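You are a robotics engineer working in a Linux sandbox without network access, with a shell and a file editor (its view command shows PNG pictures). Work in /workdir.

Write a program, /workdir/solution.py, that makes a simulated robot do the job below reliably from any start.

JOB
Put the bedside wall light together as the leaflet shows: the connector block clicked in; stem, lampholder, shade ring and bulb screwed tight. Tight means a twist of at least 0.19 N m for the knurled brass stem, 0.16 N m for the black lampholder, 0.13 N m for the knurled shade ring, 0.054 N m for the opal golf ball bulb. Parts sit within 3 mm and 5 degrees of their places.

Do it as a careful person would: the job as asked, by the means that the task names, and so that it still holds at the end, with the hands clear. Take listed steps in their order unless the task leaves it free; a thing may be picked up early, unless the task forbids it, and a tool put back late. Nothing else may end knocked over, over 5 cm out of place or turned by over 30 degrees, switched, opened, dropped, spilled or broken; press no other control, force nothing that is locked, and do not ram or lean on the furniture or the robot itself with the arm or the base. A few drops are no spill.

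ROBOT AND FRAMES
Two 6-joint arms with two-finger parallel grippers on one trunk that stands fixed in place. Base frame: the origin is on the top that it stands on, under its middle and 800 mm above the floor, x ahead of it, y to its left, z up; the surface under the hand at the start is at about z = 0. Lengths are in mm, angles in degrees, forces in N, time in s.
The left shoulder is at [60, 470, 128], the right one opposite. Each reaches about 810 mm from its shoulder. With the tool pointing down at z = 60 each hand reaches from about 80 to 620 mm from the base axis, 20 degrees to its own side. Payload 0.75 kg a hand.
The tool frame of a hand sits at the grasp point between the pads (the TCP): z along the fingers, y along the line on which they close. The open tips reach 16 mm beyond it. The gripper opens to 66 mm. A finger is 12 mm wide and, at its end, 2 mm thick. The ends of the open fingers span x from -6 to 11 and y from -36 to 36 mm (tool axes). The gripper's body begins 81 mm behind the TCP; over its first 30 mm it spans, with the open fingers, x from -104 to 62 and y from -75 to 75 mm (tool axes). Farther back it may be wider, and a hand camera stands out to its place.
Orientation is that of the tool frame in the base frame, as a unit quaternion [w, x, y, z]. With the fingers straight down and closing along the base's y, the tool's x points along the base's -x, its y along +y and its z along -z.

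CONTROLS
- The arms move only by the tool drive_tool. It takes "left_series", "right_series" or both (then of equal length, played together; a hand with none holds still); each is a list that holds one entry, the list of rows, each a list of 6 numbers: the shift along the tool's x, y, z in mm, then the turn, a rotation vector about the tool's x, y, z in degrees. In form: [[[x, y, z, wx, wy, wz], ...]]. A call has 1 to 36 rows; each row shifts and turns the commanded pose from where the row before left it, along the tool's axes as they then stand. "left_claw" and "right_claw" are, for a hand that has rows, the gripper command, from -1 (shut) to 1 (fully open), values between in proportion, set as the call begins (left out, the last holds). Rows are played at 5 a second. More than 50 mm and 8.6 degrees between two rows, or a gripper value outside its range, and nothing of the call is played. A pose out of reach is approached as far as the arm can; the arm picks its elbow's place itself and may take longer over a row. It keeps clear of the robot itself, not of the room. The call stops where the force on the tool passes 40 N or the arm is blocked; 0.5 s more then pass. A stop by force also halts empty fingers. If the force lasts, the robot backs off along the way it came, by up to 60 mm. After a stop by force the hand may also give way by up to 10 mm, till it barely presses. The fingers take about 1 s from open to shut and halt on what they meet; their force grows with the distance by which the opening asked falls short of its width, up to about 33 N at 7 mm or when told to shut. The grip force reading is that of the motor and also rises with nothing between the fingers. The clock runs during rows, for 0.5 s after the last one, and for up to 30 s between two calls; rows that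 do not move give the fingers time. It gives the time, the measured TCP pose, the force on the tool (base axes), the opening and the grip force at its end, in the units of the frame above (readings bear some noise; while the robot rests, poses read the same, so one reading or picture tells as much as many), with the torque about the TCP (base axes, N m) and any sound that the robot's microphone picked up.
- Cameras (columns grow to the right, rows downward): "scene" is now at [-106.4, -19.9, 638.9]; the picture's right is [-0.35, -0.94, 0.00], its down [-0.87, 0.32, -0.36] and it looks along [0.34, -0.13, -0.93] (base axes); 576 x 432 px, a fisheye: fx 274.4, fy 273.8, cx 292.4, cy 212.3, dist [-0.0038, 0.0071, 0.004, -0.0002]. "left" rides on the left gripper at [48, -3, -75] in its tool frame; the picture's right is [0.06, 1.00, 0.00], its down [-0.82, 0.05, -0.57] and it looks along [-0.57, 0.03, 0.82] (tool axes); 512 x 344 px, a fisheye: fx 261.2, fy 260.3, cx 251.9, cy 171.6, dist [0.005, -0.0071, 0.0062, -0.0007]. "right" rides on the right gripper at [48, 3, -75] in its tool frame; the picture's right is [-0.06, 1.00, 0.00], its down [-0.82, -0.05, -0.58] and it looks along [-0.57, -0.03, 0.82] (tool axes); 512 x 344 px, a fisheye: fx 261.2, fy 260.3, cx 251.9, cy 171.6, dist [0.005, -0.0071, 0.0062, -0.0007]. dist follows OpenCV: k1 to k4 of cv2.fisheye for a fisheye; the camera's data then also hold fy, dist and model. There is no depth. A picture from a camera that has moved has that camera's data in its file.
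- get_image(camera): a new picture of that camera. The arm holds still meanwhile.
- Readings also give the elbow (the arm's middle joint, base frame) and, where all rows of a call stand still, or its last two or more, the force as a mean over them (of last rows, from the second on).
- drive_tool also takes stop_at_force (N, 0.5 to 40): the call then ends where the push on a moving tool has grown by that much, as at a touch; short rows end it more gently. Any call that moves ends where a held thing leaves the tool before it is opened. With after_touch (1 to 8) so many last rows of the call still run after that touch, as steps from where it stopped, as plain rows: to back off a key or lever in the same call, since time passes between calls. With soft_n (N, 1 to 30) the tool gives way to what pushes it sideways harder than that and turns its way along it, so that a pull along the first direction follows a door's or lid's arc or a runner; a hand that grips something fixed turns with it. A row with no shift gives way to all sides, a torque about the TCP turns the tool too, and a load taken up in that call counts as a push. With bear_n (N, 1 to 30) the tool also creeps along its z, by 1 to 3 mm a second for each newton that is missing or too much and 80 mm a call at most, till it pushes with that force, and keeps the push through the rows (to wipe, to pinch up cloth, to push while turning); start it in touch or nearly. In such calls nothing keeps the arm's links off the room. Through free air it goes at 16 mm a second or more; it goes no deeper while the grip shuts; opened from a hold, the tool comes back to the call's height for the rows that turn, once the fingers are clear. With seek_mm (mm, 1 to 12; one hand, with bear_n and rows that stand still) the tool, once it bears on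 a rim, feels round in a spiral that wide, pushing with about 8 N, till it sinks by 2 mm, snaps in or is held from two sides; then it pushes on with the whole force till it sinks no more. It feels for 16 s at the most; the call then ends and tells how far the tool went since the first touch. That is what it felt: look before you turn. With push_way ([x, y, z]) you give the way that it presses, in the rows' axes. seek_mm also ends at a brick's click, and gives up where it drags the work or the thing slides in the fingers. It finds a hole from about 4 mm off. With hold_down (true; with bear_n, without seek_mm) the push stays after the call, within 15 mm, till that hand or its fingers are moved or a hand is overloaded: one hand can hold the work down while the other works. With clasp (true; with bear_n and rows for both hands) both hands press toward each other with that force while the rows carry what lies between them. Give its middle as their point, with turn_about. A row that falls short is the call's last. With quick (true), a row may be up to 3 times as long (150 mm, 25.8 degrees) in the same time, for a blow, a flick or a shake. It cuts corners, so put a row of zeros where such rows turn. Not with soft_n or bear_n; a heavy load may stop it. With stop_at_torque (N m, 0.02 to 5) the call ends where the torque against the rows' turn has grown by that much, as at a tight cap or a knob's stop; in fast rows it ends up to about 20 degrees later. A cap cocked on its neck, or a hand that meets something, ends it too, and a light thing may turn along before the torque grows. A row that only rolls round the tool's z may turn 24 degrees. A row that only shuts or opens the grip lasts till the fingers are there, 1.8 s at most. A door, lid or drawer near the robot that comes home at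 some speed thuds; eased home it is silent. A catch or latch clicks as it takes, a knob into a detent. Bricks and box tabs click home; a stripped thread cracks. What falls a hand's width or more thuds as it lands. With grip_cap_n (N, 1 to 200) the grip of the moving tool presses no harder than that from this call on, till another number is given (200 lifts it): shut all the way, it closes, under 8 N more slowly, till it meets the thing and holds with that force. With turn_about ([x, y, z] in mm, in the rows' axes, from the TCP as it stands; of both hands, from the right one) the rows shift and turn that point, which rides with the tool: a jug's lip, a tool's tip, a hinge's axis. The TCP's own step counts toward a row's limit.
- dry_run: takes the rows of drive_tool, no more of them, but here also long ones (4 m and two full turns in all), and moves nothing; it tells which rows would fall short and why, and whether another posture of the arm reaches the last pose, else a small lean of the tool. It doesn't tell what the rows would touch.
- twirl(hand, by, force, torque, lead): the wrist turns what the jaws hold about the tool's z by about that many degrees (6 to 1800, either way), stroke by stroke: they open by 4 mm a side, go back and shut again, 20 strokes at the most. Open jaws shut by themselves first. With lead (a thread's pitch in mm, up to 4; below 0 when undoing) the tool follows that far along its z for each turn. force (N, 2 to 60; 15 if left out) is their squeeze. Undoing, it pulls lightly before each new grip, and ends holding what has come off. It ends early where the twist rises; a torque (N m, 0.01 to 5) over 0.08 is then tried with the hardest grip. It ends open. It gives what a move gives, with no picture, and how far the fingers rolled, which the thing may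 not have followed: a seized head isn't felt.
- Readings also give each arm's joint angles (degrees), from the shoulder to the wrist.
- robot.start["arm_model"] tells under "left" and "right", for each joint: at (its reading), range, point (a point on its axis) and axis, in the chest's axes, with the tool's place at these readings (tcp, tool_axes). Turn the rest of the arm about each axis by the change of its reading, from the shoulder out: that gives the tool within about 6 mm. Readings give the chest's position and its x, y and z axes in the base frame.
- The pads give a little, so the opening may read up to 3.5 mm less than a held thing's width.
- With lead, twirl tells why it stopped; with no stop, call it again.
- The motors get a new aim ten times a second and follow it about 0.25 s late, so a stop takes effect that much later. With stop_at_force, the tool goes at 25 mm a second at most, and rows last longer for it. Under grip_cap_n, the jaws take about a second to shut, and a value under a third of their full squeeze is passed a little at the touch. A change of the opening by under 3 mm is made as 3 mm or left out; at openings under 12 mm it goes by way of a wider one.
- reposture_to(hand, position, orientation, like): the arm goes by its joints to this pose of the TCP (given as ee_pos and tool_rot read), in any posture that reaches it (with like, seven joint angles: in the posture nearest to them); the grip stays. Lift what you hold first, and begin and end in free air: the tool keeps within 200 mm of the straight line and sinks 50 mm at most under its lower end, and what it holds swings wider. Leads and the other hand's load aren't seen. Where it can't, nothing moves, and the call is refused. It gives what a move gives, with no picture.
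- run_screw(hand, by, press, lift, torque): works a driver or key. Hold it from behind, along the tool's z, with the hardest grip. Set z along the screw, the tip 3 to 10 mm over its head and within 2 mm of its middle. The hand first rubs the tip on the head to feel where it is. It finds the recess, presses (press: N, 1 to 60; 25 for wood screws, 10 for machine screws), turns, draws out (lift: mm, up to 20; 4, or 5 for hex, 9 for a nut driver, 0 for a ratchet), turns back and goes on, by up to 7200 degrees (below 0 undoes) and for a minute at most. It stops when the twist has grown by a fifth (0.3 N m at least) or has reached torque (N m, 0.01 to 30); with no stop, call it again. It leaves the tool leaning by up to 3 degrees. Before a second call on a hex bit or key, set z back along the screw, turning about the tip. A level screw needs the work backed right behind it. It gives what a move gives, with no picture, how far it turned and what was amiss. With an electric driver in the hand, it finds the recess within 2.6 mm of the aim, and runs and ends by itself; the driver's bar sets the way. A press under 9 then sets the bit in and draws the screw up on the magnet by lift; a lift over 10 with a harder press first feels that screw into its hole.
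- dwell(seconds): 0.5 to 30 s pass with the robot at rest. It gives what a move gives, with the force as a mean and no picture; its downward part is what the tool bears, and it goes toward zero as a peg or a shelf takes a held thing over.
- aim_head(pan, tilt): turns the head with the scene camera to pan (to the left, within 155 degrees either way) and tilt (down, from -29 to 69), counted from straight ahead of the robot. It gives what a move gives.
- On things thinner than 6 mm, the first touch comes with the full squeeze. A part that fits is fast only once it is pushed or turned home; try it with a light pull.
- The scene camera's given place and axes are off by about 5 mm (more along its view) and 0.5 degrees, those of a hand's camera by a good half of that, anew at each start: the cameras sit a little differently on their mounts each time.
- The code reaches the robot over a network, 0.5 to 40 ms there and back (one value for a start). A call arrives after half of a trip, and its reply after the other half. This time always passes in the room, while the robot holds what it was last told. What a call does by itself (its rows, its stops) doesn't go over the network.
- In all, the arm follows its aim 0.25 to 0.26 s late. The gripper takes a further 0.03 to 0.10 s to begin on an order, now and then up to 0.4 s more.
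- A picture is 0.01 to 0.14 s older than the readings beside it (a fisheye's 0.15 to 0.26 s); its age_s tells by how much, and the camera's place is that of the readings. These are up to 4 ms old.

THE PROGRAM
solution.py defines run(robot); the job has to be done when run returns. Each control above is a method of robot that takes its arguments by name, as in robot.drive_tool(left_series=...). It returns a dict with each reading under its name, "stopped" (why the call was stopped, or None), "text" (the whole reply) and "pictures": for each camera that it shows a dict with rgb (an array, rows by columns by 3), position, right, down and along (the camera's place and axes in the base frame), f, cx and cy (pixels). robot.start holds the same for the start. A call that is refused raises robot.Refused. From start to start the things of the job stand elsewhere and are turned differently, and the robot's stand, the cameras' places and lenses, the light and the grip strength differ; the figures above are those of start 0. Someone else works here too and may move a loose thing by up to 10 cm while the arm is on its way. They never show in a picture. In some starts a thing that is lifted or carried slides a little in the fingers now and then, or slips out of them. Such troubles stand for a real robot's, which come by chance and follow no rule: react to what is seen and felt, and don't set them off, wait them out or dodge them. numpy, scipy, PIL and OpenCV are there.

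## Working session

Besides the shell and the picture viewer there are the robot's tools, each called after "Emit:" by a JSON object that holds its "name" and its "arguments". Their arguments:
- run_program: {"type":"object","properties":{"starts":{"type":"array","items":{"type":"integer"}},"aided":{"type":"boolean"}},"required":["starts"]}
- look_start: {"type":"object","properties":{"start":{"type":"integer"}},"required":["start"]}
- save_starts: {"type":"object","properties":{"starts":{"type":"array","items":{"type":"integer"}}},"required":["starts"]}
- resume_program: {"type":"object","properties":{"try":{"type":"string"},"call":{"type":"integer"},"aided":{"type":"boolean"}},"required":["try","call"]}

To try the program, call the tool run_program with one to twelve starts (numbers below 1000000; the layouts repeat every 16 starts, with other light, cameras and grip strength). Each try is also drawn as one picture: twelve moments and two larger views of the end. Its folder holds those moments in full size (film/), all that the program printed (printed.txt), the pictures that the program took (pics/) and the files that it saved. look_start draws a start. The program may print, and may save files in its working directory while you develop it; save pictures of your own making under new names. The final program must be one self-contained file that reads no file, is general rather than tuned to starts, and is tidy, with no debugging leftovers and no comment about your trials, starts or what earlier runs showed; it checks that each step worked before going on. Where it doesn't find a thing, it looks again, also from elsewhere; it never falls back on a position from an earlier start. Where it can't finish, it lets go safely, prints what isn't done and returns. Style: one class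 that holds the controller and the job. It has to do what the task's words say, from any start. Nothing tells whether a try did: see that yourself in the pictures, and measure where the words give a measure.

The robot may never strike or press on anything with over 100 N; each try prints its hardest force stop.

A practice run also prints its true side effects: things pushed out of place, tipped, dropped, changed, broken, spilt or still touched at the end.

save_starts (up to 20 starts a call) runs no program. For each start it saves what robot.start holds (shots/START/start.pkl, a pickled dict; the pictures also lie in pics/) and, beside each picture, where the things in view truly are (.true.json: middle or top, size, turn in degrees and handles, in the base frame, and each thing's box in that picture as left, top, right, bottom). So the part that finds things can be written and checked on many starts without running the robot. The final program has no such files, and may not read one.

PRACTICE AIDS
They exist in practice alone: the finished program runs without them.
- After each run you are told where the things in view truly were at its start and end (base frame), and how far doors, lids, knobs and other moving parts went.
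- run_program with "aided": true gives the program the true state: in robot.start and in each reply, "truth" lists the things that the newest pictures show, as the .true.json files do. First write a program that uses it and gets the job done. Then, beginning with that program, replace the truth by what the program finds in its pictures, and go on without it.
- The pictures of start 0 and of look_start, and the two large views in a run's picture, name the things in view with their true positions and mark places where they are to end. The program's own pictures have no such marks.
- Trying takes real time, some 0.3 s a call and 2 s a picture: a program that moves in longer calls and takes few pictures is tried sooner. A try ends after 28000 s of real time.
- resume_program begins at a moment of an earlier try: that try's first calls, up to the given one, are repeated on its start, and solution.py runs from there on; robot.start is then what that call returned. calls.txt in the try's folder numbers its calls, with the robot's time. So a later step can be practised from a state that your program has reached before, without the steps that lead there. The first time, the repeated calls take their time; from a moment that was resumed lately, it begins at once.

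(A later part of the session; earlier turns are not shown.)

View /tmp/a.png

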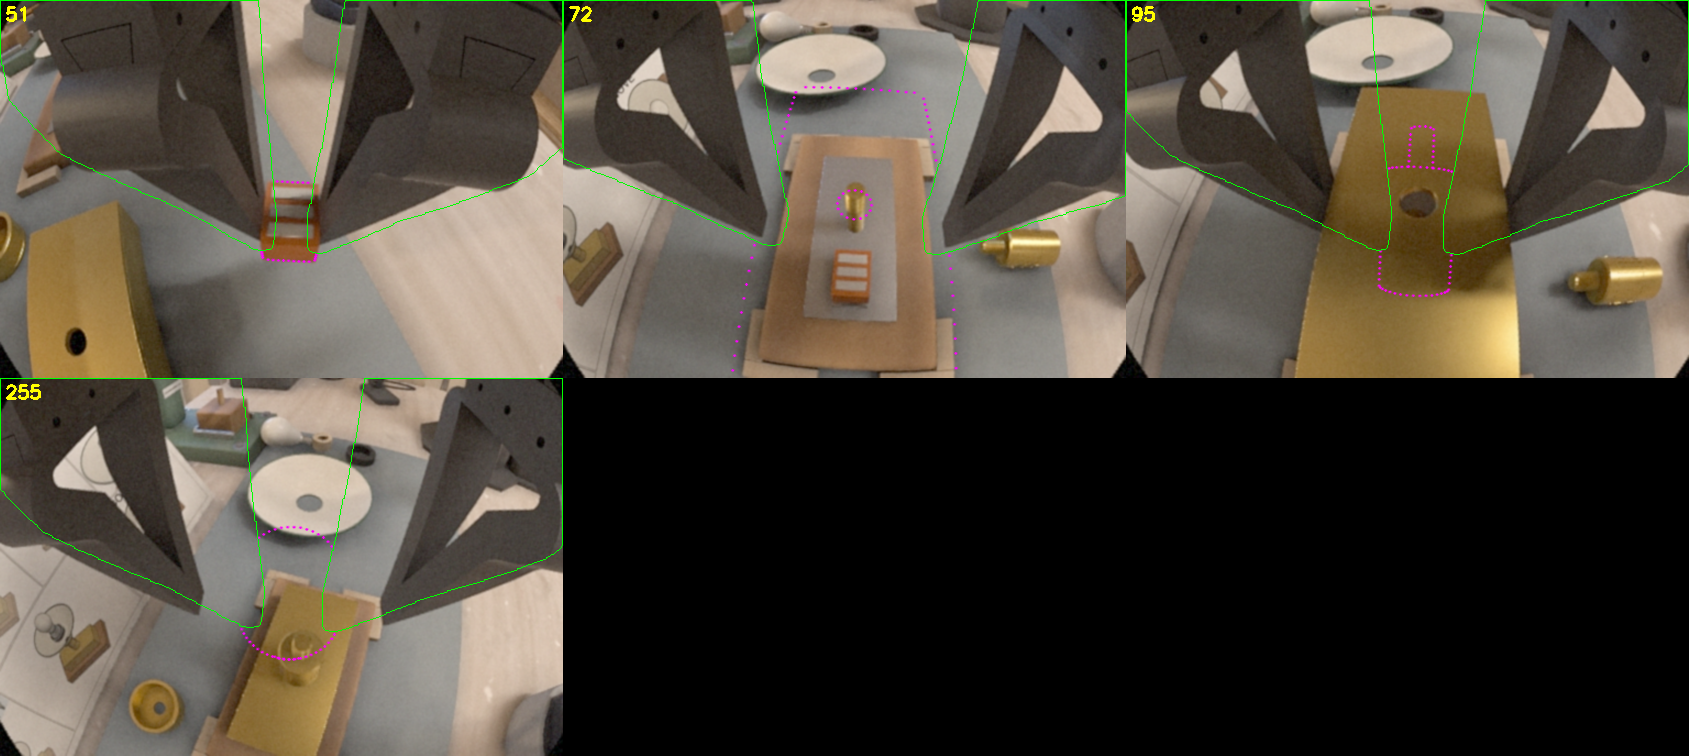

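```bash
cd /workdir && ls && ls src dev runs && wc -l src/*.py dev/*.py && cat b.sh
```

```text
__pycache__
b.sh
dev
pics
runs
shots
solution.py
src
start0
dev:
ba1.py
ba2.py
base.py
base2.py
cal.py
cam.py
devbase.py
dims.py
e1.py
e2.py
e3.py
err1.py
err2.py
kin.py
lag.py
lib.py
mont.py
view.py
x1.py
x2.py
x3.py
x4.py

runs:
002_start3
003_start0
004_start0
004_start6
005_start16
006_start0
007_start0
007_start4
008_start0
009_start0

src:
a_geom.py
b_vision.py
c_arm.py
d_shapes.py
e_room.py
f_sight.py
m_motion.py
n_look.py
o_handle.py
   82 src/a_geom.py
  262 src/b_vision.py
  164 src/c_arm.py
   86 src/d_shapes.py
   66 src/e_room.py
   42 src/f_sight.py
  109 src/m_motion.py
   54 src/n_look.py
   70 src/o_handle.py
   50 dev/ba1.py
   26 dev/ba2.py
   53 dev/base.py
   29 dev/base2.py
   19 dev/cal.py
   23 dev/cam.py
  102 dev/devbase.py
   25 dev/dims.py
   31 dev/e1.py
   32 dev/e2.py
   25 dev/e3.py
   24 dev/err1.py
   29 dev/err2.py
   33 dev/kin.py
   23 dev/lag.py
   78 dev/lib.py
   14 dev/mont.py
   15 dev/view.py
   31 dev/x1.py
   32 dev/x2.py
   23 dev/x3.py
   15 dev/x4.py
 1667 total
#!/bin/bash
# b.sh exp.py -> builds solution.py with the dev helpers and an experiment
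cd /workdir; cat src/[a-y]_*.py dev/devbase.py "$@" > solution.py; python3 -m py_compile solution.py
```

```bash
cd /workdir && cat src/a_geom.py src/b_vision.py
```

```text
from itertools import product
from types import SimpleNamespace as Record

import cv2
import numpy as np
from scipy.spatial.distance import cdist
from scipy.spatial.transform import Rotation

# ---------------------------------------------------------------- geometry

UP = np.array([0., 0., 1.])


def rot(vector):
    """Rotation matrix of a rotation vector in degrees."""
    return cv2.Rodrigues(np.radians(np.asarray(vector, float)))[0]


def rot_vector(matrix):
    return Rotation.from_matrix(matrix).as_rotvec(degrees=True)


def unit(v):
    v = np.asarray(v, float)
    return v / (np.linalg.norm(v, axis=-1, keepdims=True) + 1e-12)


def pose(p=(0, 0, 0), R=np.eye(3)):
    T = np.eye(4)
    T[:3, :3], T[:3, 3] = R, p
    return T


def shift(x=0., y=0., z=0.):
    return pose((x, y, z))


def turn(x=0., y=0., z=0.):
    return pose(R=rot((x, y, z)))


def twist(v):
    """Pose of a six-vector: a shift and a rotation vector."""
    return pose(v[:3], rot(v[3:6]))


def untwist(T):
    return np.r_[T[:3, 3], rot_vector(T[:3, :3])]


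def inv(T):
    return pose(-T[:3, :3].T @ T[:3, 3], T[:3, :3].T)


def apply(T, points):
    return np.asarray(points, float) @ T[:3, :3].T + T[:3, 3]


def nearest_rotation(M):
    u, _, v = np.linalg.svd(M)
    return u @ v


def wrap(angle, period=360.):
    return (angle + period / 2) % period - period / 2


def heading(v):
    return np.degrees(np.arctan2(v[1], v[0]))


def angle_between(a, b):
    return np.degrees(np.arccos(np.clip(unit(a) @ unit(b), -1, 1)))


def swing(a, b):
    """The least rotation that takes direction a to direction b."""
    axis = np.cross(a, b)
    if np.linalg.norm(axis) < 1e-9:
        axis = np.cross(a, (0.6, 0.8, 0.))
    return rot(unit(axis) * angle_between(a, b))


# ------------------------------------------------------------------ solids

# How an edge shows: weights of the fall, from inside to outside, of the
# brightness, the redness and the yellowness, and of any step in brightness.
OAK = (0., 1.6, .6, 0.)
STEEL = (0., -1.6, -.6, 0.)
BRASS = (0., 0., 1., .25)
BLACK = (-1., 2., 0., 0.)
METAL = (0., .5, 0., .6)
HOLE = (0., 0., -1., .25)
WHITE = (1., 0., 0., 0.)
ORANGE = (0., 1., .4, 0.)
MAT = (-.4, -2., -1., 0.)
CREASE = (0., 0., 0., 1.)
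NONE = (0., 0., 0., 0.)


def edge_rows(points, tangents, outward, look):
    """A row for each point of an edge: its place, tangent, outward direction and look."""
    rows = np.empty((len(points), 13))
    rows[:, :3], rows[:, 3:6], rows[:, 6:9], rows[:, 9:] = points, tangents, outward, look
    return rows


def move_edges(T, edges):
    R = T[:3, :3].T
    return np.hstack([edges[:, :3] @ R + T[:3, 3], edges[:, 3:6] @ R, edges[:, 6:9] @ R, edges[:, 9:]])


def box(low, high, look=NONE, crease=NONE, step=4., fillet=0.):
    """A box between two corners, its edges rounded by the fillet."""
    low, high = np.array(low, float), np.array(high, float)
    middle, half = (low + high) / 2, (high - low) / 2

    def distance(p):
        over = np.abs(p - middle) - half + fillet
        return np.linalg.norm(np.maximum(over, 0), axis=-1) + np.minimum(over.max(-1), 0) - fillet

    def contains(p):
        return np.all(np.abs(p - middle) < half - .15 - .35 * fillet, -1)

    def edges(eye):
        rows, axes, ends = [np.zeros((0, 13))], np.eye(3), {-1: low + fillet, 1: high - fillet}
        for (i, j, k), a, b in product(((0, 1, 2), (1, 2, 0), (2, 0, 1)), (-1, 1), (-1, 1)):
            faces = int(a * (eye[j] - ends[a][j]) > 0) + int(b * (eye[k] - ends[b][k]) > 0)
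            shows = (NONE, look, crease)[faces]
            if any(shows):
                run = np.linspace(ends[-1][i], ends[1][i], int(2 * (half[i] - fillet) / step + .01) + 2)
                foot, out = ends[a][j] * axes[j] + ends[b][k] * axes[k], a * axes[j] + b * axes[k]
                side = unit((eye - foot)[k] * axes[j] - (eye - foot)[j] * axes[k])
                foot = foot + fillet * (side * np.sign(side @ out) if faces == 1 else unit(out))
                rows.append(edge_rows(run[1:-1, None] * axes[i] + foot, axes[i], out, shows))
        return np.vstack(rows)

    grid = np.array(list(product(*(np.linspace(a, b, min(int((b - a) / 10), 12) + 2) for a, b in zip(low, high)))))
    return Record(middle=middle, radius=np.linalg.norm(half), distance=distance, contains=contains, edges=edges,
                  skin=grid[np.any((grid == low) | (grid == high), 1)])


def lathed(outline, look=NONE, crease=NONE, step=3., rims=None):
    """A body turned about z from an outline of (radius, z), anticlockwise.

    rims may give a corner of the outline its own looks, as an outer edge and as a crease.
    """
    outline = np.array(outline, float)
    sides = np.roll(outline, -1, 0) - outline
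    normals = unit(sides)[:, ::-1] * (1, -1)
    low, (width, top) = outline[:, 1].min(), outline.max(0)
    grid = np.zeros((int(10 * (top - low)) + 11, int(10 * width) + 6), np.uint8)
    cv2.fillPoly(grid, [np.rint(10 * (outline - (0, low - .5))).astype(np.int32)], 1)
    grid = cv2.erode(grid, np.ones((5, 5), np.uint8)) > 0

    def distance(p):
        flat = np.stack([np.hypot(p[..., 0], p[..., 1]), p[..., 2]], -1)[..., None, :] - outline
        run = np.clip(np.sum(flat * sides, -1) / np.sum(sides ** 2, -1), 0, 1)
        return np.linalg.norm(flat - run[..., None] * sides, axis=-1).min(-1) * np.where(contains(p), -1, 1)

    def contains(p):
        row = np.clip(10 * (p[..., 2] - low + .5), 0, grid.shape[0] - 1).astype(int)
        column = np.minimum(10 * np.hypot(p[..., 0], p[..., 1]), grid.shape[1] - 1).astype(int)
        return grid[row, column]

    def edges(eye):
        rows = []
        away, bearing = np.hypot(eye[0], eye[1]) + 1e-6, np.arctan2(eye[1], eye[0])
        for i, (r, z) in enumerate(outline):
            n0, n1, side = normals[i - 1], normals[i], sides[i]
            if r > 0:
                a = np.linspace(0, 2 * np.pi, max(12, int(2 * np.pi * r / step)), endpoint=False)
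                out = np.c_[np.cos(a), np.sin(a), 0 * a]
                faces = sum((n[0] * (out @ eye - r) + n[1] * (eye[2] - z) > 0).astype(int) for n in (n0, n1))
                convex, n = n0[0] * n1[1] - n0[1] * n1[0] > 0, n0 + n1
                looks = (rims or {}).get(i, (look if convex else NONE, crease if n0 @ n1 < .8 else NONE))
                rows.append(edge_rows(r * out + z * UP, out[:, [1, 0, 2]] * (-1, 1, 0), n[0] * out + n[1] * UP,
                                      np.array((NONE,) + looks)[faces]))
            cosine = (r - n1[1] / n1[0] * (eye[2] - z)) / away if n1[0] > .1 else 2
            for way in (-1, 1) if abs(cosine) < 1 else ():
                a = bearing + way * np.arccos(cosine)
                frame = np.array([[np.cos(a), np.sin(a), 0], UP])
                run = np.linspace(0, 1, int(np.linalg.norm(side) / step + .01) + 2)[1:-1, None]
                rows.append(edge_rows((outline[i] + run * side) @ frame, unit(side) @ frame, n1 @ frame, look))
        rows = np.vstack(rows)
        return rows[np.any(rows[:, 9:], 1)]

    skin = [(r * np.cos(a), r * np.sin(a), z) for corner, side in zip(outline, sides) if corner[0] + side[0] / 2 > 0
            for r, z in np.linspace(corner, corner + side, int(np.linalg.norm(side) / 12) + 1, endpoint=False)
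            for a in np.linspace(0, 2 * np.pi, 4 * int(r / 8) + 4, endpoint=False)]
    return Record(middle=np.array([0, 0, (low + top) / 2]), radius=np.hypot(width, (top - low) / 2),
                  distance=distance, contains=contains, edges=edges, skin=np.array(skin))


def in_sight(points, bodies):
    """Which points the camera sees past the bodies, each given as (solids, pose in the camera's frame)."""
    seen = np.ones(len(points), bool)
    rays, far = unit(points), np.linalg.norm(points, axis=1)
    spread = np.linspace(0, 1, 70) ** 1.5
    for solids, T in bodies:
        for solid in solids:
            middle = apply(T, solid.middle)
            closest = rays @ middle
            half = np.sqrt(np.clip(solid.radius ** 2 - middle @ middle + closest ** 2, 0, None))
            near, end = np.maximum(closest - half, 0), np.minimum(closest + half, far - .5)
            test = np.flatnonzero(seen & (end > near))
            if len(test):
                depth = end[test, None] - spread * (end - near)[test, None]
                seen[test] = ~solid.contains(apply(inv(T), rays[test, None] * depth[..., None])).any(1)
    return seen


# ---------------------------------------------------------------- pictures

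def develop(data):
    """A fisheye picture with its lens, split into brightness, redness and yellowness."""
    axes = np.array([data['right'], data['down'], data['along']], float).T
    rgb = cv2.GaussianBlur(data['rgb'].astype(np.float32), (0, 0), .6)
    r, g, b = cv2.split(np.log(cv2.GaussianBlur(rgb, (0, 0), .5) + 10))
    return Record(focal=np.array([data['f'], data['fy']]), centre=np.array([data['cx'], data['cy']]),
                  dist=np.array(data['dist']), given=pose(data['position'], nearest_rotation(axes)),
                  rgb=rgb, tones=np.dstack([(r + g + b) / 3, r - g, g - b]),
                  size=np.array(r.shape[::-1]), hidden=np.zeros(r.shape, np.uint8))


def stretch(picture, angle):
    a, k = angle * angle, picture.dist
    return 1 + a * (k[0] + a * (k[1] + a * (k[2] + a * k[3])))


def project(picture, points):
    """Pixels of points that are given in the camera's frame."""
    radius = np.hypot(points[..., 0], points[..., 1]) + 1e-9
    angle = np.minimum(np.arctan2(radius, points[..., 2]), 1.6)
    scale = angle * stretch(picture, angle) / radius
    return points[..., :2] * scale[..., None] * picture.focal + picture.centre


def rays_of(picture, pixels):
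    m = (np.asarray(pixels, float) - picture.centre) / picture.focal
    angle = radius = np.hypot(m[..., 0], m[..., 1]) + 1e-9
    for _ in range(5):
        angle = radius / stretch(picture, angle)
    return np.concatenate([m * (np.sin(angle) / radius)[..., None], np.cos(angle)[..., None]], -1)


def sample(image, pixels):
    grid = pixels.reshape(len(pixels), -1, 2).astype(np.float32)
    values = cv2.remap(image, grid, None, cv2.INTER_LINEAR, borderMode=cv2.BORDER_REPLICATE)
    return values.reshape(pixels.shape[:-1] + image.shape[2:])


def shown(picture, pixels):
    """Which pixels lie in the picture and are not hidden by the robot."""
    inside = np.all((pixels > 3) & (pixels < picture.size - 4), -1)
    inside &= np.linalg.norm((pixels - picture.centre) / picture.focal, axis=-1) < 1.03
    at = np.clip(np.rint(pixels).astype(int), 0, picture.size - 1)
    return inside & (picture.hidden[at[..., 1], at[..., 0]] == 0)


def marks(picture, edges):
    """Pixels and outward normals of edges that are given in the camera's frame."""
    at = project(picture, edges[:, :3])
    normal = unit(project(picture, edges[:, :3] + .1 * edges[:, 3:6]) - at)[:, ::-1] * (1, -1)
    outward = project(picture, edges[:, :3] + .1 * edges[:, 6:9]) - at
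    return at, normal * np.where(np.sum(normal * outward, 1) < 0, -1, 1)[:, None]


def profiles(image, at, normal, steps):
    along = normal[:, ::-1] * (1, -1)
    line = at[:, None] + steps[None, :, None] * normal[:, None]
    return sum(sample(image, line + side * along[:, None]) for side in (-1.3, 0, 1.3)) / 3


def response(fall, look):
    return np.sum(fall * look[..., :3], -1) + np.abs(fall[..., 0]) * look[..., 3]


def find_edges(picture, at, normal, look, reach):
    """How far along each normal its edge lies, and how clearly it shows."""
    steps = np.arange(-reach - 1.5, reach + 1.75, .5)
    tones = profiles(picture.tones, at, normal, steps)
    strength = response(tones[:, :-4] - tones[:, 4:], look[:, None])
    steps, before, here, after = steps[3:-3], strength[:, :-2], strength[:, 1:-1], strength[:, 2:]
    peaks = np.where((here >= before) & (here > after), here, 0)
    best = np.argmax(np.sqrt(np.clip(peaks, 0, .5)) * np.exp(-.5 * (steps / reach) ** 2), 1)
    pick = np.arange(len(at)), best
    bend = np.minimum(before[pick] - 2 * here[pick] + after[pick], -1e-6)
    offset = steps[best] + np.clip(.25 * (before[pick] - after[pick]) / bend, -.5, .5)
    steps = np.arange(-2.5, 2.75, .5)
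    colours = profiles(picture.rgb, at + offset[:, None] * normal, normal, steps)
    slope = np.sum(np.diff(colours, axis=1) * unit(colours[:, -1] - colours[:, 0])[:, None], -1)
    slope = np.clip(slope, 0, None) ** 2 + 1e-6
    offset += np.clip(slope @ (steps[1:] - .25) / slope.sum(1), -1, 1)
    return offset, np.clip((peaks[pick] - .03) / .12, 0, 1)


def visible_edges(picture, solids, T, others=()):
    """The edges of a body that show in the picture, in the body's frame; T is its pose in the camera's."""
    edges = np.vstack([solid.edges(inv(T)[:3, 3]) for solid in solids])
    edges = edges[shown(picture, project(picture, apply(T, edges[:, :3])))]
    return edges[in_sight(apply(T, edges[:, :3]), [(solids, T)] + list(others))]


def fit_edges(sights, spread, reaches=(8, 5, 3, 2, 2), x=None):
    """Fits bodies to the edges in pictures.

    A sight is (picture, solids, place, others): place(x) is the pose of the solids in the
    camera's frame and others are the bodies that may hide them.  The unknowns x are
    expected near zero, within spread.  Support counts the points that lie on an edge.
    """
    spread = np.asarray(spread, float)
    x = np.zeros(len(spread)) if x is None else np.array(x, float)
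    for reach in reaches:
        slopes, offsets, weights = [np.zeros((0, len(x)))], [np.zeros(0)], [np.zeros(0)]
        for picture, solids, place, others in sights:
            T = place(x)
            edges = visible_edges(picture, solids, T, others)
            if len(edges):
                at, normal = marks(picture, move_edges(T, edges))
                offset, clear = find_edges(picture, at, normal, edges[:, 9:], reach)
                nudged = np.array([apply(place(x + d), edges[:, :3]) for d in .01 * np.eye(len(x))])
                slopes.append(100 * np.sum((project(picture, nudged) - at) * normal, -1).T)
                offsets.append(offset)
                weights.append(clear)
        A, b, clear = np.vstack(slopes), np.concatenate(offsets), np.concatenate(weights)
        step = np.zeros(len(x))
        for width in reach * np.array([1., .7, .5, .4, .4, .4]):
            w = clear / (1 + ((b - A @ step) / width) ** 2) ** 2
            evidence = A.T @ (A * w[:, None])
            step = np.linalg.solve(evidence + np.diag(spread ** -2.), A.T @ (w * b) - x / spread ** 2)
        x = x + step
    support = np.sum(clear * np.exp(-.5 * ((b - A @ step) / .8) ** 2))
    return Record(x=x, evidence=evidence, support=support, count=len(b), share=support / max(len(b), 1))


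def edge_scores(picture, edges, poses, blur=1.5):
    """How well a body's edges lie on the picture's at each of several poses close to each other."""
    normal = marks(picture, move_edges(poses[len(poses) // 2], edges))[1]
    at = project(picture, np.einsum('kij,nj->kni', poses[:, :3, :3], edges[:, :3]) + poses[:, None, :3, 3])
    tones = cv2.GaussianBlur(picture.tones, (0, 0), blur)
    fall = sample(tones, at - 1.5 * blur * normal) - sample(tones, at + 1.5 * blur * normal)
    return np.mean(np.tanh(response(fall, edges[:, 9:]) / .3) * shown(picture, at), 1)
```

```bash
cd /workdir && cat src/c_arm.py src/d_shapes.py
```

```text
# -------------------------------------------------------------------- arms

JOINTS = [0, 1, 3, 4, 5, 6]

# What the readings of an arm leave out: its joints' offsets, its camera's place on the
# hand, its base's place at the bench, and the flex of its shoulder and elbow.
FAULTS = np.array([.5, .5, .8, 2.5, 2.5, 4., 3., 3., 3., .3, .3, .3, 8., 8., 3., .4, .4, 1., .5, .7])


def read_pose(reading, hand):
    w, x, y, z = reading[hand + '_tool_rot']
    return pose(reading[hand + '_ee_pos'], Rotation.from_quat([x, y, z, w]).as_matrix())


def make_arm(start, hand):
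    """The measures of an arm: a waist, a shoulder, an elbow and a wrist of three joints."""
    model = start['arm_model'][hand]
    at, points = np.array(model['at'])[JOINTS], np.array(model['point'])[JOINTS]
    upper = points[2] - points[1]
    sense = np.sign(model['axis'][0][2])
    outward = rot((0, 0, sense * at[0]))[:, 0]
    tool = read_pose(start, hand)
    return Record(hand=hand, side=np.sign(points[1, 1]), sense=sense, limits=np.array(model['range'])[JOINTS],
                  shoulder=points[1] + start['chest position'], upper=np.linalg.norm(upper),
                  crank=np.degrees(np.arctan2(upper @ outward, upper[2])) - at[1],
                  fore=np.linalg.norm(points[4] - points[2]), length=np.linalg.norm(model['tcp'] - points[4]),
                  mount=inv(tool) @ develop(start['pictures'][hand]).given, base=np.eye(4),
                  faults=np.zeros(len(FAULTS)), doubt=np.diag(FAULTS ** 2), sightings=[],
                  command=np.array(start[hand + '_joint angles'])[JOINTS], held=None, grip=None)


def forward(arm, q):
    """The tool's pose at these joint angles, and the places of the elbow and the wrist."""
    waist = rot((0, 0, arm.sense * q[0]))
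    elbow = arm.shoulder + arm.upper * waist @ rot((0, q[1] + arm.crank, 0))[:, 2]
    fore = waist @ rot((0, q[1] + q[2], 0))
    wrist = elbow + arm.fore * fore[:, 2]
    R = fore @ rot((0, 0, arm.sense * q[3])) @ rot((0, q[4], 0)) @ rot((0, 0, arm.sense * q[5]))
    return pose(wrist + arm.length * R[:, 2], R), elbow, wrist


def backward(arm, T):
    """The joint angles for a pose of the tool, elbow up; the arm stretches toward what it can't reach."""
    wrist = T[:3, 3] - arm.length * T[:3, 2] - arm.shoulder
    span = np.linalg.norm(wrist)
    bend = np.arccos(np.clip((span ** 2 - arm.upper ** 2 - arm.fore ** 2) / (2 * arm.upper * arm.fore), -1, 1))
    lean = np.arctan2(np.hypot(wrist[0], wrist[1]), wrist[2])
    lean -= np.arctan2(arm.fore * np.sin(bend), arm.upper + arm.fore * np.cos(bend))
    R = (rot((0, 0, heading(wrist))) @ rot((0, np.degrees(lean + bend), 0))).T @ T[:3, :3]
    return np.array([arm.sense * heading(wrist), np.degrees(lean) - arm.crank, np.degrees(bend) + arm.crank,
                     arm.sense * heading(R[:, 2]), np.degrees(np.arccos(np.clip(R[2, 2], -1, 1))),
                     arm.sense * heading((-R[2, 0], R[2, 1]))])


def slack(arm, q):
    """By how many degrees a posture keeps off the joints' limits and the arm's singular postures."""
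    return min(np.min(q - arm.limits[:, 0]), np.min(arm.limits[:, 1] - q), q[2] - 24, q[4] - 14, 150 - q[2])


def joint_slopes(arm, q):
    T = inv(forward(arm, q)[0])
    return np.array([untwist(T @ forward(arm, q + d)[0]) for d in .01 * np.eye(6)]).T * 100


def read_joints(arm, reading):
    """The joint angles, from both of the rounded readings that tell them."""
    q = np.array(reading[arm.hand + '_joint angles'])[JOINTS]
    weights = np.array([8, 8, 8, 15, 15, 15])
    A = np.vstack([joint_slopes(arm, q) * weights[:, None], 20 * np.eye(6)])
    miss = untwist(inv(forward(arm, q)[0]) @ read_pose(reading, arm.hand))
    return q + np.linalg.lstsq(A, np.r_[miss * weights, np.zeros(6)], rcond=None)[0]


def burden(arm, q):
    """The weight's torque on the shoulder and on the elbow, each about 1 with the arm well out."""
    upper, fore = np.sin(np.radians([q[1] + arm.crank, q[1] + q[2]]))
    return .75 * upper + .48 * fore, fore


def joint_faults(arm, q, faults):
    return faults[:6] + np.r_[0, faults[18:] * (np.array(burden(arm, q)) - .9), 0, 0, 0]


def true_tool(arm, q, faults=None):
    """Where the tool truly is, in the bench's frame, when the motors read q."""
    faults = arm.faults if faults is None else faults
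    return twist(faults[12:18]) @ arm.base @ forward(arm, q + joint_faults(arm, q, faults))[0]


def true_mount(arm, faults=None):
    return arm.mount @ twist((arm.faults if faults is None else faults)[6:12])


def motor_angles(arm, T):
    """What the motors read when the tool truly is at T in the bench's frame."""
    q = backward(arm, inv(twist(arm.faults[12:18]) @ arm.base) @ T)
    return q - joint_faults(arm, q, arm.faults)


def camera_slopes(arm, q):
    """The hand camera's pose, and how it changes with each of the arm's faults."""
    poses = [true_tool(arm, q, f) @ true_mount(arm, f)
             for f in arm.faults + np.vstack([0 * FAULTS, .01 * np.eye(len(FAULTS))])]
    change = inv(poses[0]) @ np.array(poses[1:])
    return poses[0], 100 * np.vstack([change[:, :3, 3].T, np.degrees(change[:, [2, 0, 1], [1, 2, 0]]).T])


def calibrate(arm):
    """Fits the arm's faults to what its pictures have shown of the bench and of its fingers."""
    early = len(arm.sightings) < 10
    for _ in range(2 if early else 1):
        normal, pull = np.diag(FAULTS ** -2.), np.zeros(len(FAULTS))
        for s in arm.sightings:
            if s.q is not None and (early or s.slopes is None):
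                camera, s.slopes = camera_slopes(arm, s.q)
                s.target = untwist(inv(camera) @ s.camera) + s.slopes @ arm.faults
            normal = normal + s.slopes.T @ s.weight @ s.slopes
            pull = pull + s.slopes.T @ s.weight @ s.target
        arm.doubt = np.linalg.inv(normal)
        arm.faults = arm.doubt @ pull


def blurred(weight, scatter):
    """The weight of a measurement that has this scatter besides."""
    return np.linalg.solve(np.eye(6) + weight * np.square(scatter), weight)


def lag(arm, q, ways):
    """By how much each joint trails its command when it has last turned these ways."""
    shoulder, elbow = burden(arm, q)
    sag = np.array([0, 1.2 * shoulder, .25 * elbow, 0, 0, 0])
    friction = np.array([.18, .45 + .6 * abs(shoulder), .35, .15, .15, .2])
    return sag - friction * ways


def play_of(arm, q, command):
    """How hard each joint is pulled against its friction, from -1 to 1."""
    rest = lag(arm, q, 0)
    return np.clip((q - command - rest) / (lag(arm, q, 1) - rest), -1, 1)


def paced(arm, path, speed, ease=True):
    """Joint angles for each row along a path; at speed 1 a row is 30 mm or 5.4 degrees long."""
    fine = [path[0]]
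    for a, b in zip(path, path[1:]):
        fine += list(np.linspace(a, b, int(np.abs(b - a).max() / 2) + 2)[1:])
    tools = [forward(arm, q)[0] for q in fine]
    steps = np.array([untwist(inv(a) @ b) for a, b in zip(tools, tools[1:])])
    lengths = np.max([np.linalg.norm(steps[:, :3], axis=1) / 30, np.linalg.norm(steps[:, 3:], axis=1) / 5.4,
                      np.abs(np.diff(fine, axis=0)).max(1) / 7], axis=0)
    run = np.r_[0, np.cumsum(lengths / speed + 1e-9)]
    rows = np.ones(int(run[-1]) + 1)
    if ease and run[-1] > .3:
        rows = np.r_[.4, np.ones(int(run[-1])), .5, .2]
    at = np.cumsum(rows) / rows.sum() * run[-1]
    return list(np.array([np.interp(at, run, column) for column in np.transpose(fine)]).T)


def line(arm, a, b):
    """Joint angles along the straight way between two true poses of the tool."""
    change = untwist(inv(a) @ b)
    count = int(max(np.linalg.norm(change[:3]) / 12, np.linalg.norm(change[3:]) / 5)) + 1
    return [motor_angles(arm, a @ twist(change * (i + 1) / count)) for i in range(count)]


# ------------------------------------------------------------------- bench

# The bench's frame has its origin on the table under the middle of the pattress.
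MAT_TOP, PLATE_TOP, NIPPLE_TOP = 12., 32.1, 67.5
BOARD = box((-140, -360, 0), (140, 360, MAT_TOP), MAT, step=10)
PATTRESS = box((-45.5, -80.5, MAT_TOP), (45.5, 80.5, 32), OAK, fillet=6.5)
PLATE = box((-23.5, -54.9, 31.5), (23.5, 54.9, PLATE_TOP), STEEL, step=3)
NIPPLE = lathed([(0, 32), (4.3, 32), (4.3, 51), (4.75, 51.5), (4.75, NIPPLE_TOP), (0, NIPPLE_TOP)], BRASS, step=2)
BENCH = [BOARD, PATTRESS, PLATE, NIPPLE]
DOWN = np.diag([-1., 1., -1.])

# The corner blocks round the pattress, and the wooden stand for the bulb.
FIXTURES = [box((-56, -91, MAT_TOP), (56, 91, 23)), box((37, -343, MAT_TOP), (63, -317, 28), fillet=5)]


# ------------------------------------------------------------------- parts

def pinches(width, heights, tilts, spin=0.):
    """Holds across a part's middle: from above at tilt 0, else tilted about the line of the jaws."""
    return [Record(tool=shift(z=height) @ turn(z=spin) @ turn(y=tilt) @ pose(R=DOWN) @ shift(-2, 0, -10),
                   width=width, tilt=abs(tilt), cost=abs(tilt) / 15 + rank)
            for rank, height in enumerate(heights) for tilt in sorted({t * way for t in tilts for way in (-1, 1)})]


def make_part(name, solids, seat, holds, rests, spins=24, squeeze=200, **more):
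    """A part's own frame has its origin in the middle of its foot, and z upward when it is fitted."""
    skin = np.vstack([solid.skin for solid in solids])
    return Record(name=name, solids=solids, seat=seat, holds=holds, rests=rests, squeeze=squeeze,
                  spins=[turn(z=360 * i / spins) for i in range(spins)], balls=np.c_[skin, np.zeros(len(skin))],
                  middle=UP * skin[:, 2].max() / 2, pose=None, fitted=False, **more)


def make_parts():
    """The parts in the leaflet's order."""
    arc = np.radians(np.arange(-15, 90, 15))
    globe = [(0, 19), (7.2, 19), (11, 24), (13.6, 30), (15.9, 36), (19.2, 42),
             *zip(22.6 * np.cos(arc), 54 + 22.6 * np.sin(arc)), (0, 76.6)]
    tilts = (0, 15, 30, 45, 60)
    rim = [Record(tool=shift(61, 0, 20.5) @ turn(y=tilt) @ turn(z=side) @ pose(R=DOWN) @ shift(-3, 0, -14),
                  width=2, tilt=tilt, cost=(60 - tilt) / 2) for tilt in (58, 55, 52) for side in (-90, 90)]
    return [
        make_part('connector block', [box((-12, -9, 0), (12, 9, 14), ORANGE, step=2)],
                  shift(0, 34.2, PLATE_TOP) @ turn(z=90), pinches(18, (10, 12), tilts) + pinches(24, (11.5,), tilts, 90),
                  [(0, 0), (90, 0), (-90, 0), (0, 90), (0, -90), (180, 0)], spins=2),
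        make_part('brass cover', [box((-59.8, -28, 0), (59.8, 28, 26), BRASS),
                                  lathed([(0, 25), (5.2, 25), (5.2, 26), (0, 26)], step=2, rims={2: (HOLE, HOLE)})],
                  shift(z=30) @ turn(z=90), pinches(56, (16,), tilts), [(0, 0)], spins=2),
        make_part('stem', [lathed([(0, 0), (12.1, 0), (12.1, 39.5), (4.15, 39.5), (4.15, 55), (0, 55)], BRASS, step=2)],
                  shift(z=56), pinches(24.5, (24,), (0, 15, 30, 40, 50, 60, 70)), [(0, 0), (0, 90)]),
        make_part('cup', [lathed([(5.8, .5), (21.7, .5), (21.7, 16), (18.9, 16), (18.9, 3), (5.8, 3)], BRASS, step=2,
                                 rims={3: (CREASE, CREASE)})],
                  shift(z=96), pinches(44, (10.5, 12.5), tilts), [(0, 0), (0, 180), (0, 90)]),
        make_part('lampholder', [lathed([(0, 0), (14.5, 0), (14.5, 17.8), (19.5, 17.8), (19.5, 21.1), (13.3, 21.1),
                                         (13.3, 50), (0, 50)], BLACK, step=2)],
                  shift(z=99), pinches(27, (34, 38), (0, 15, 30, 40, 50, 60, 70)), [(0, 0), (0, 102), (0, 75), (0, 180)]),
        make_part('shade', [lathed([(15.4, 0), (24, 0), (70, 23), (68.1, 24.5), (24, 2), (15.4, 2)],
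                                   rims={3: (WHITE, WHITE), 5: (WHITE, WHITE)})],
                  shift(z=120), rim, [(0, 0)]),
        make_part('shade ring', [lathed([(14.4, 1), (21.6, 1), (21.6, 12.9), (14.4, 12.9)], BLACK, step=2,
                                        rims={3: (BLACK, CREASE)})],
                  shift(z=122), pinches(43, (10, 12), tilts), [(0, 0), (0, 90)]),
        make_part('bulb', [lathed(globe, WHITE, step=2),
                           lathed([(0, 0), (3.3, 0), (6.3, 3), (6.3, 19), (0, 19)], METAL, step=2)],
                  shift(z=131), pinches(45, (54,), (0, 15, 30, 45, 55, 65, 75, 85)), [(0, 73)], squeeze=20)]


def resting(part, rest, yaw, x, y):
    """The part's pose when it lies in one of its rests with its middle over x, y."""
    T = shift(x, y) @ turn(z=yaw) @ turn(rest[0], rest[1]) @ shift(*-part.middle)
    ground = MAT_TOP * (abs(x) < 140 and abs(y) < 360) + 20 * (abs(x) < 45 and abs(y) < 80)
    return shift(z=ground - apply(T, part.balls[:, :3])[:, 2].min()) @ T


def nudged(part, T, x):
    """The pose T, shifted and turned about the part's middle along the outer frame's axes."""
    middle = apply(T, part.middle)
    return pose(middle + x[:3], rot(x[3:6])) @ shift(*-middle) @ T


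def squared(part, T):
    """The same pose of a round part, spun so that its y lies level."""
    if len(part.spins) == 2 or abs(T[2, 2]) > .995:
        return T
    return T @ turn(z=heading(-T[2, :2]))
```

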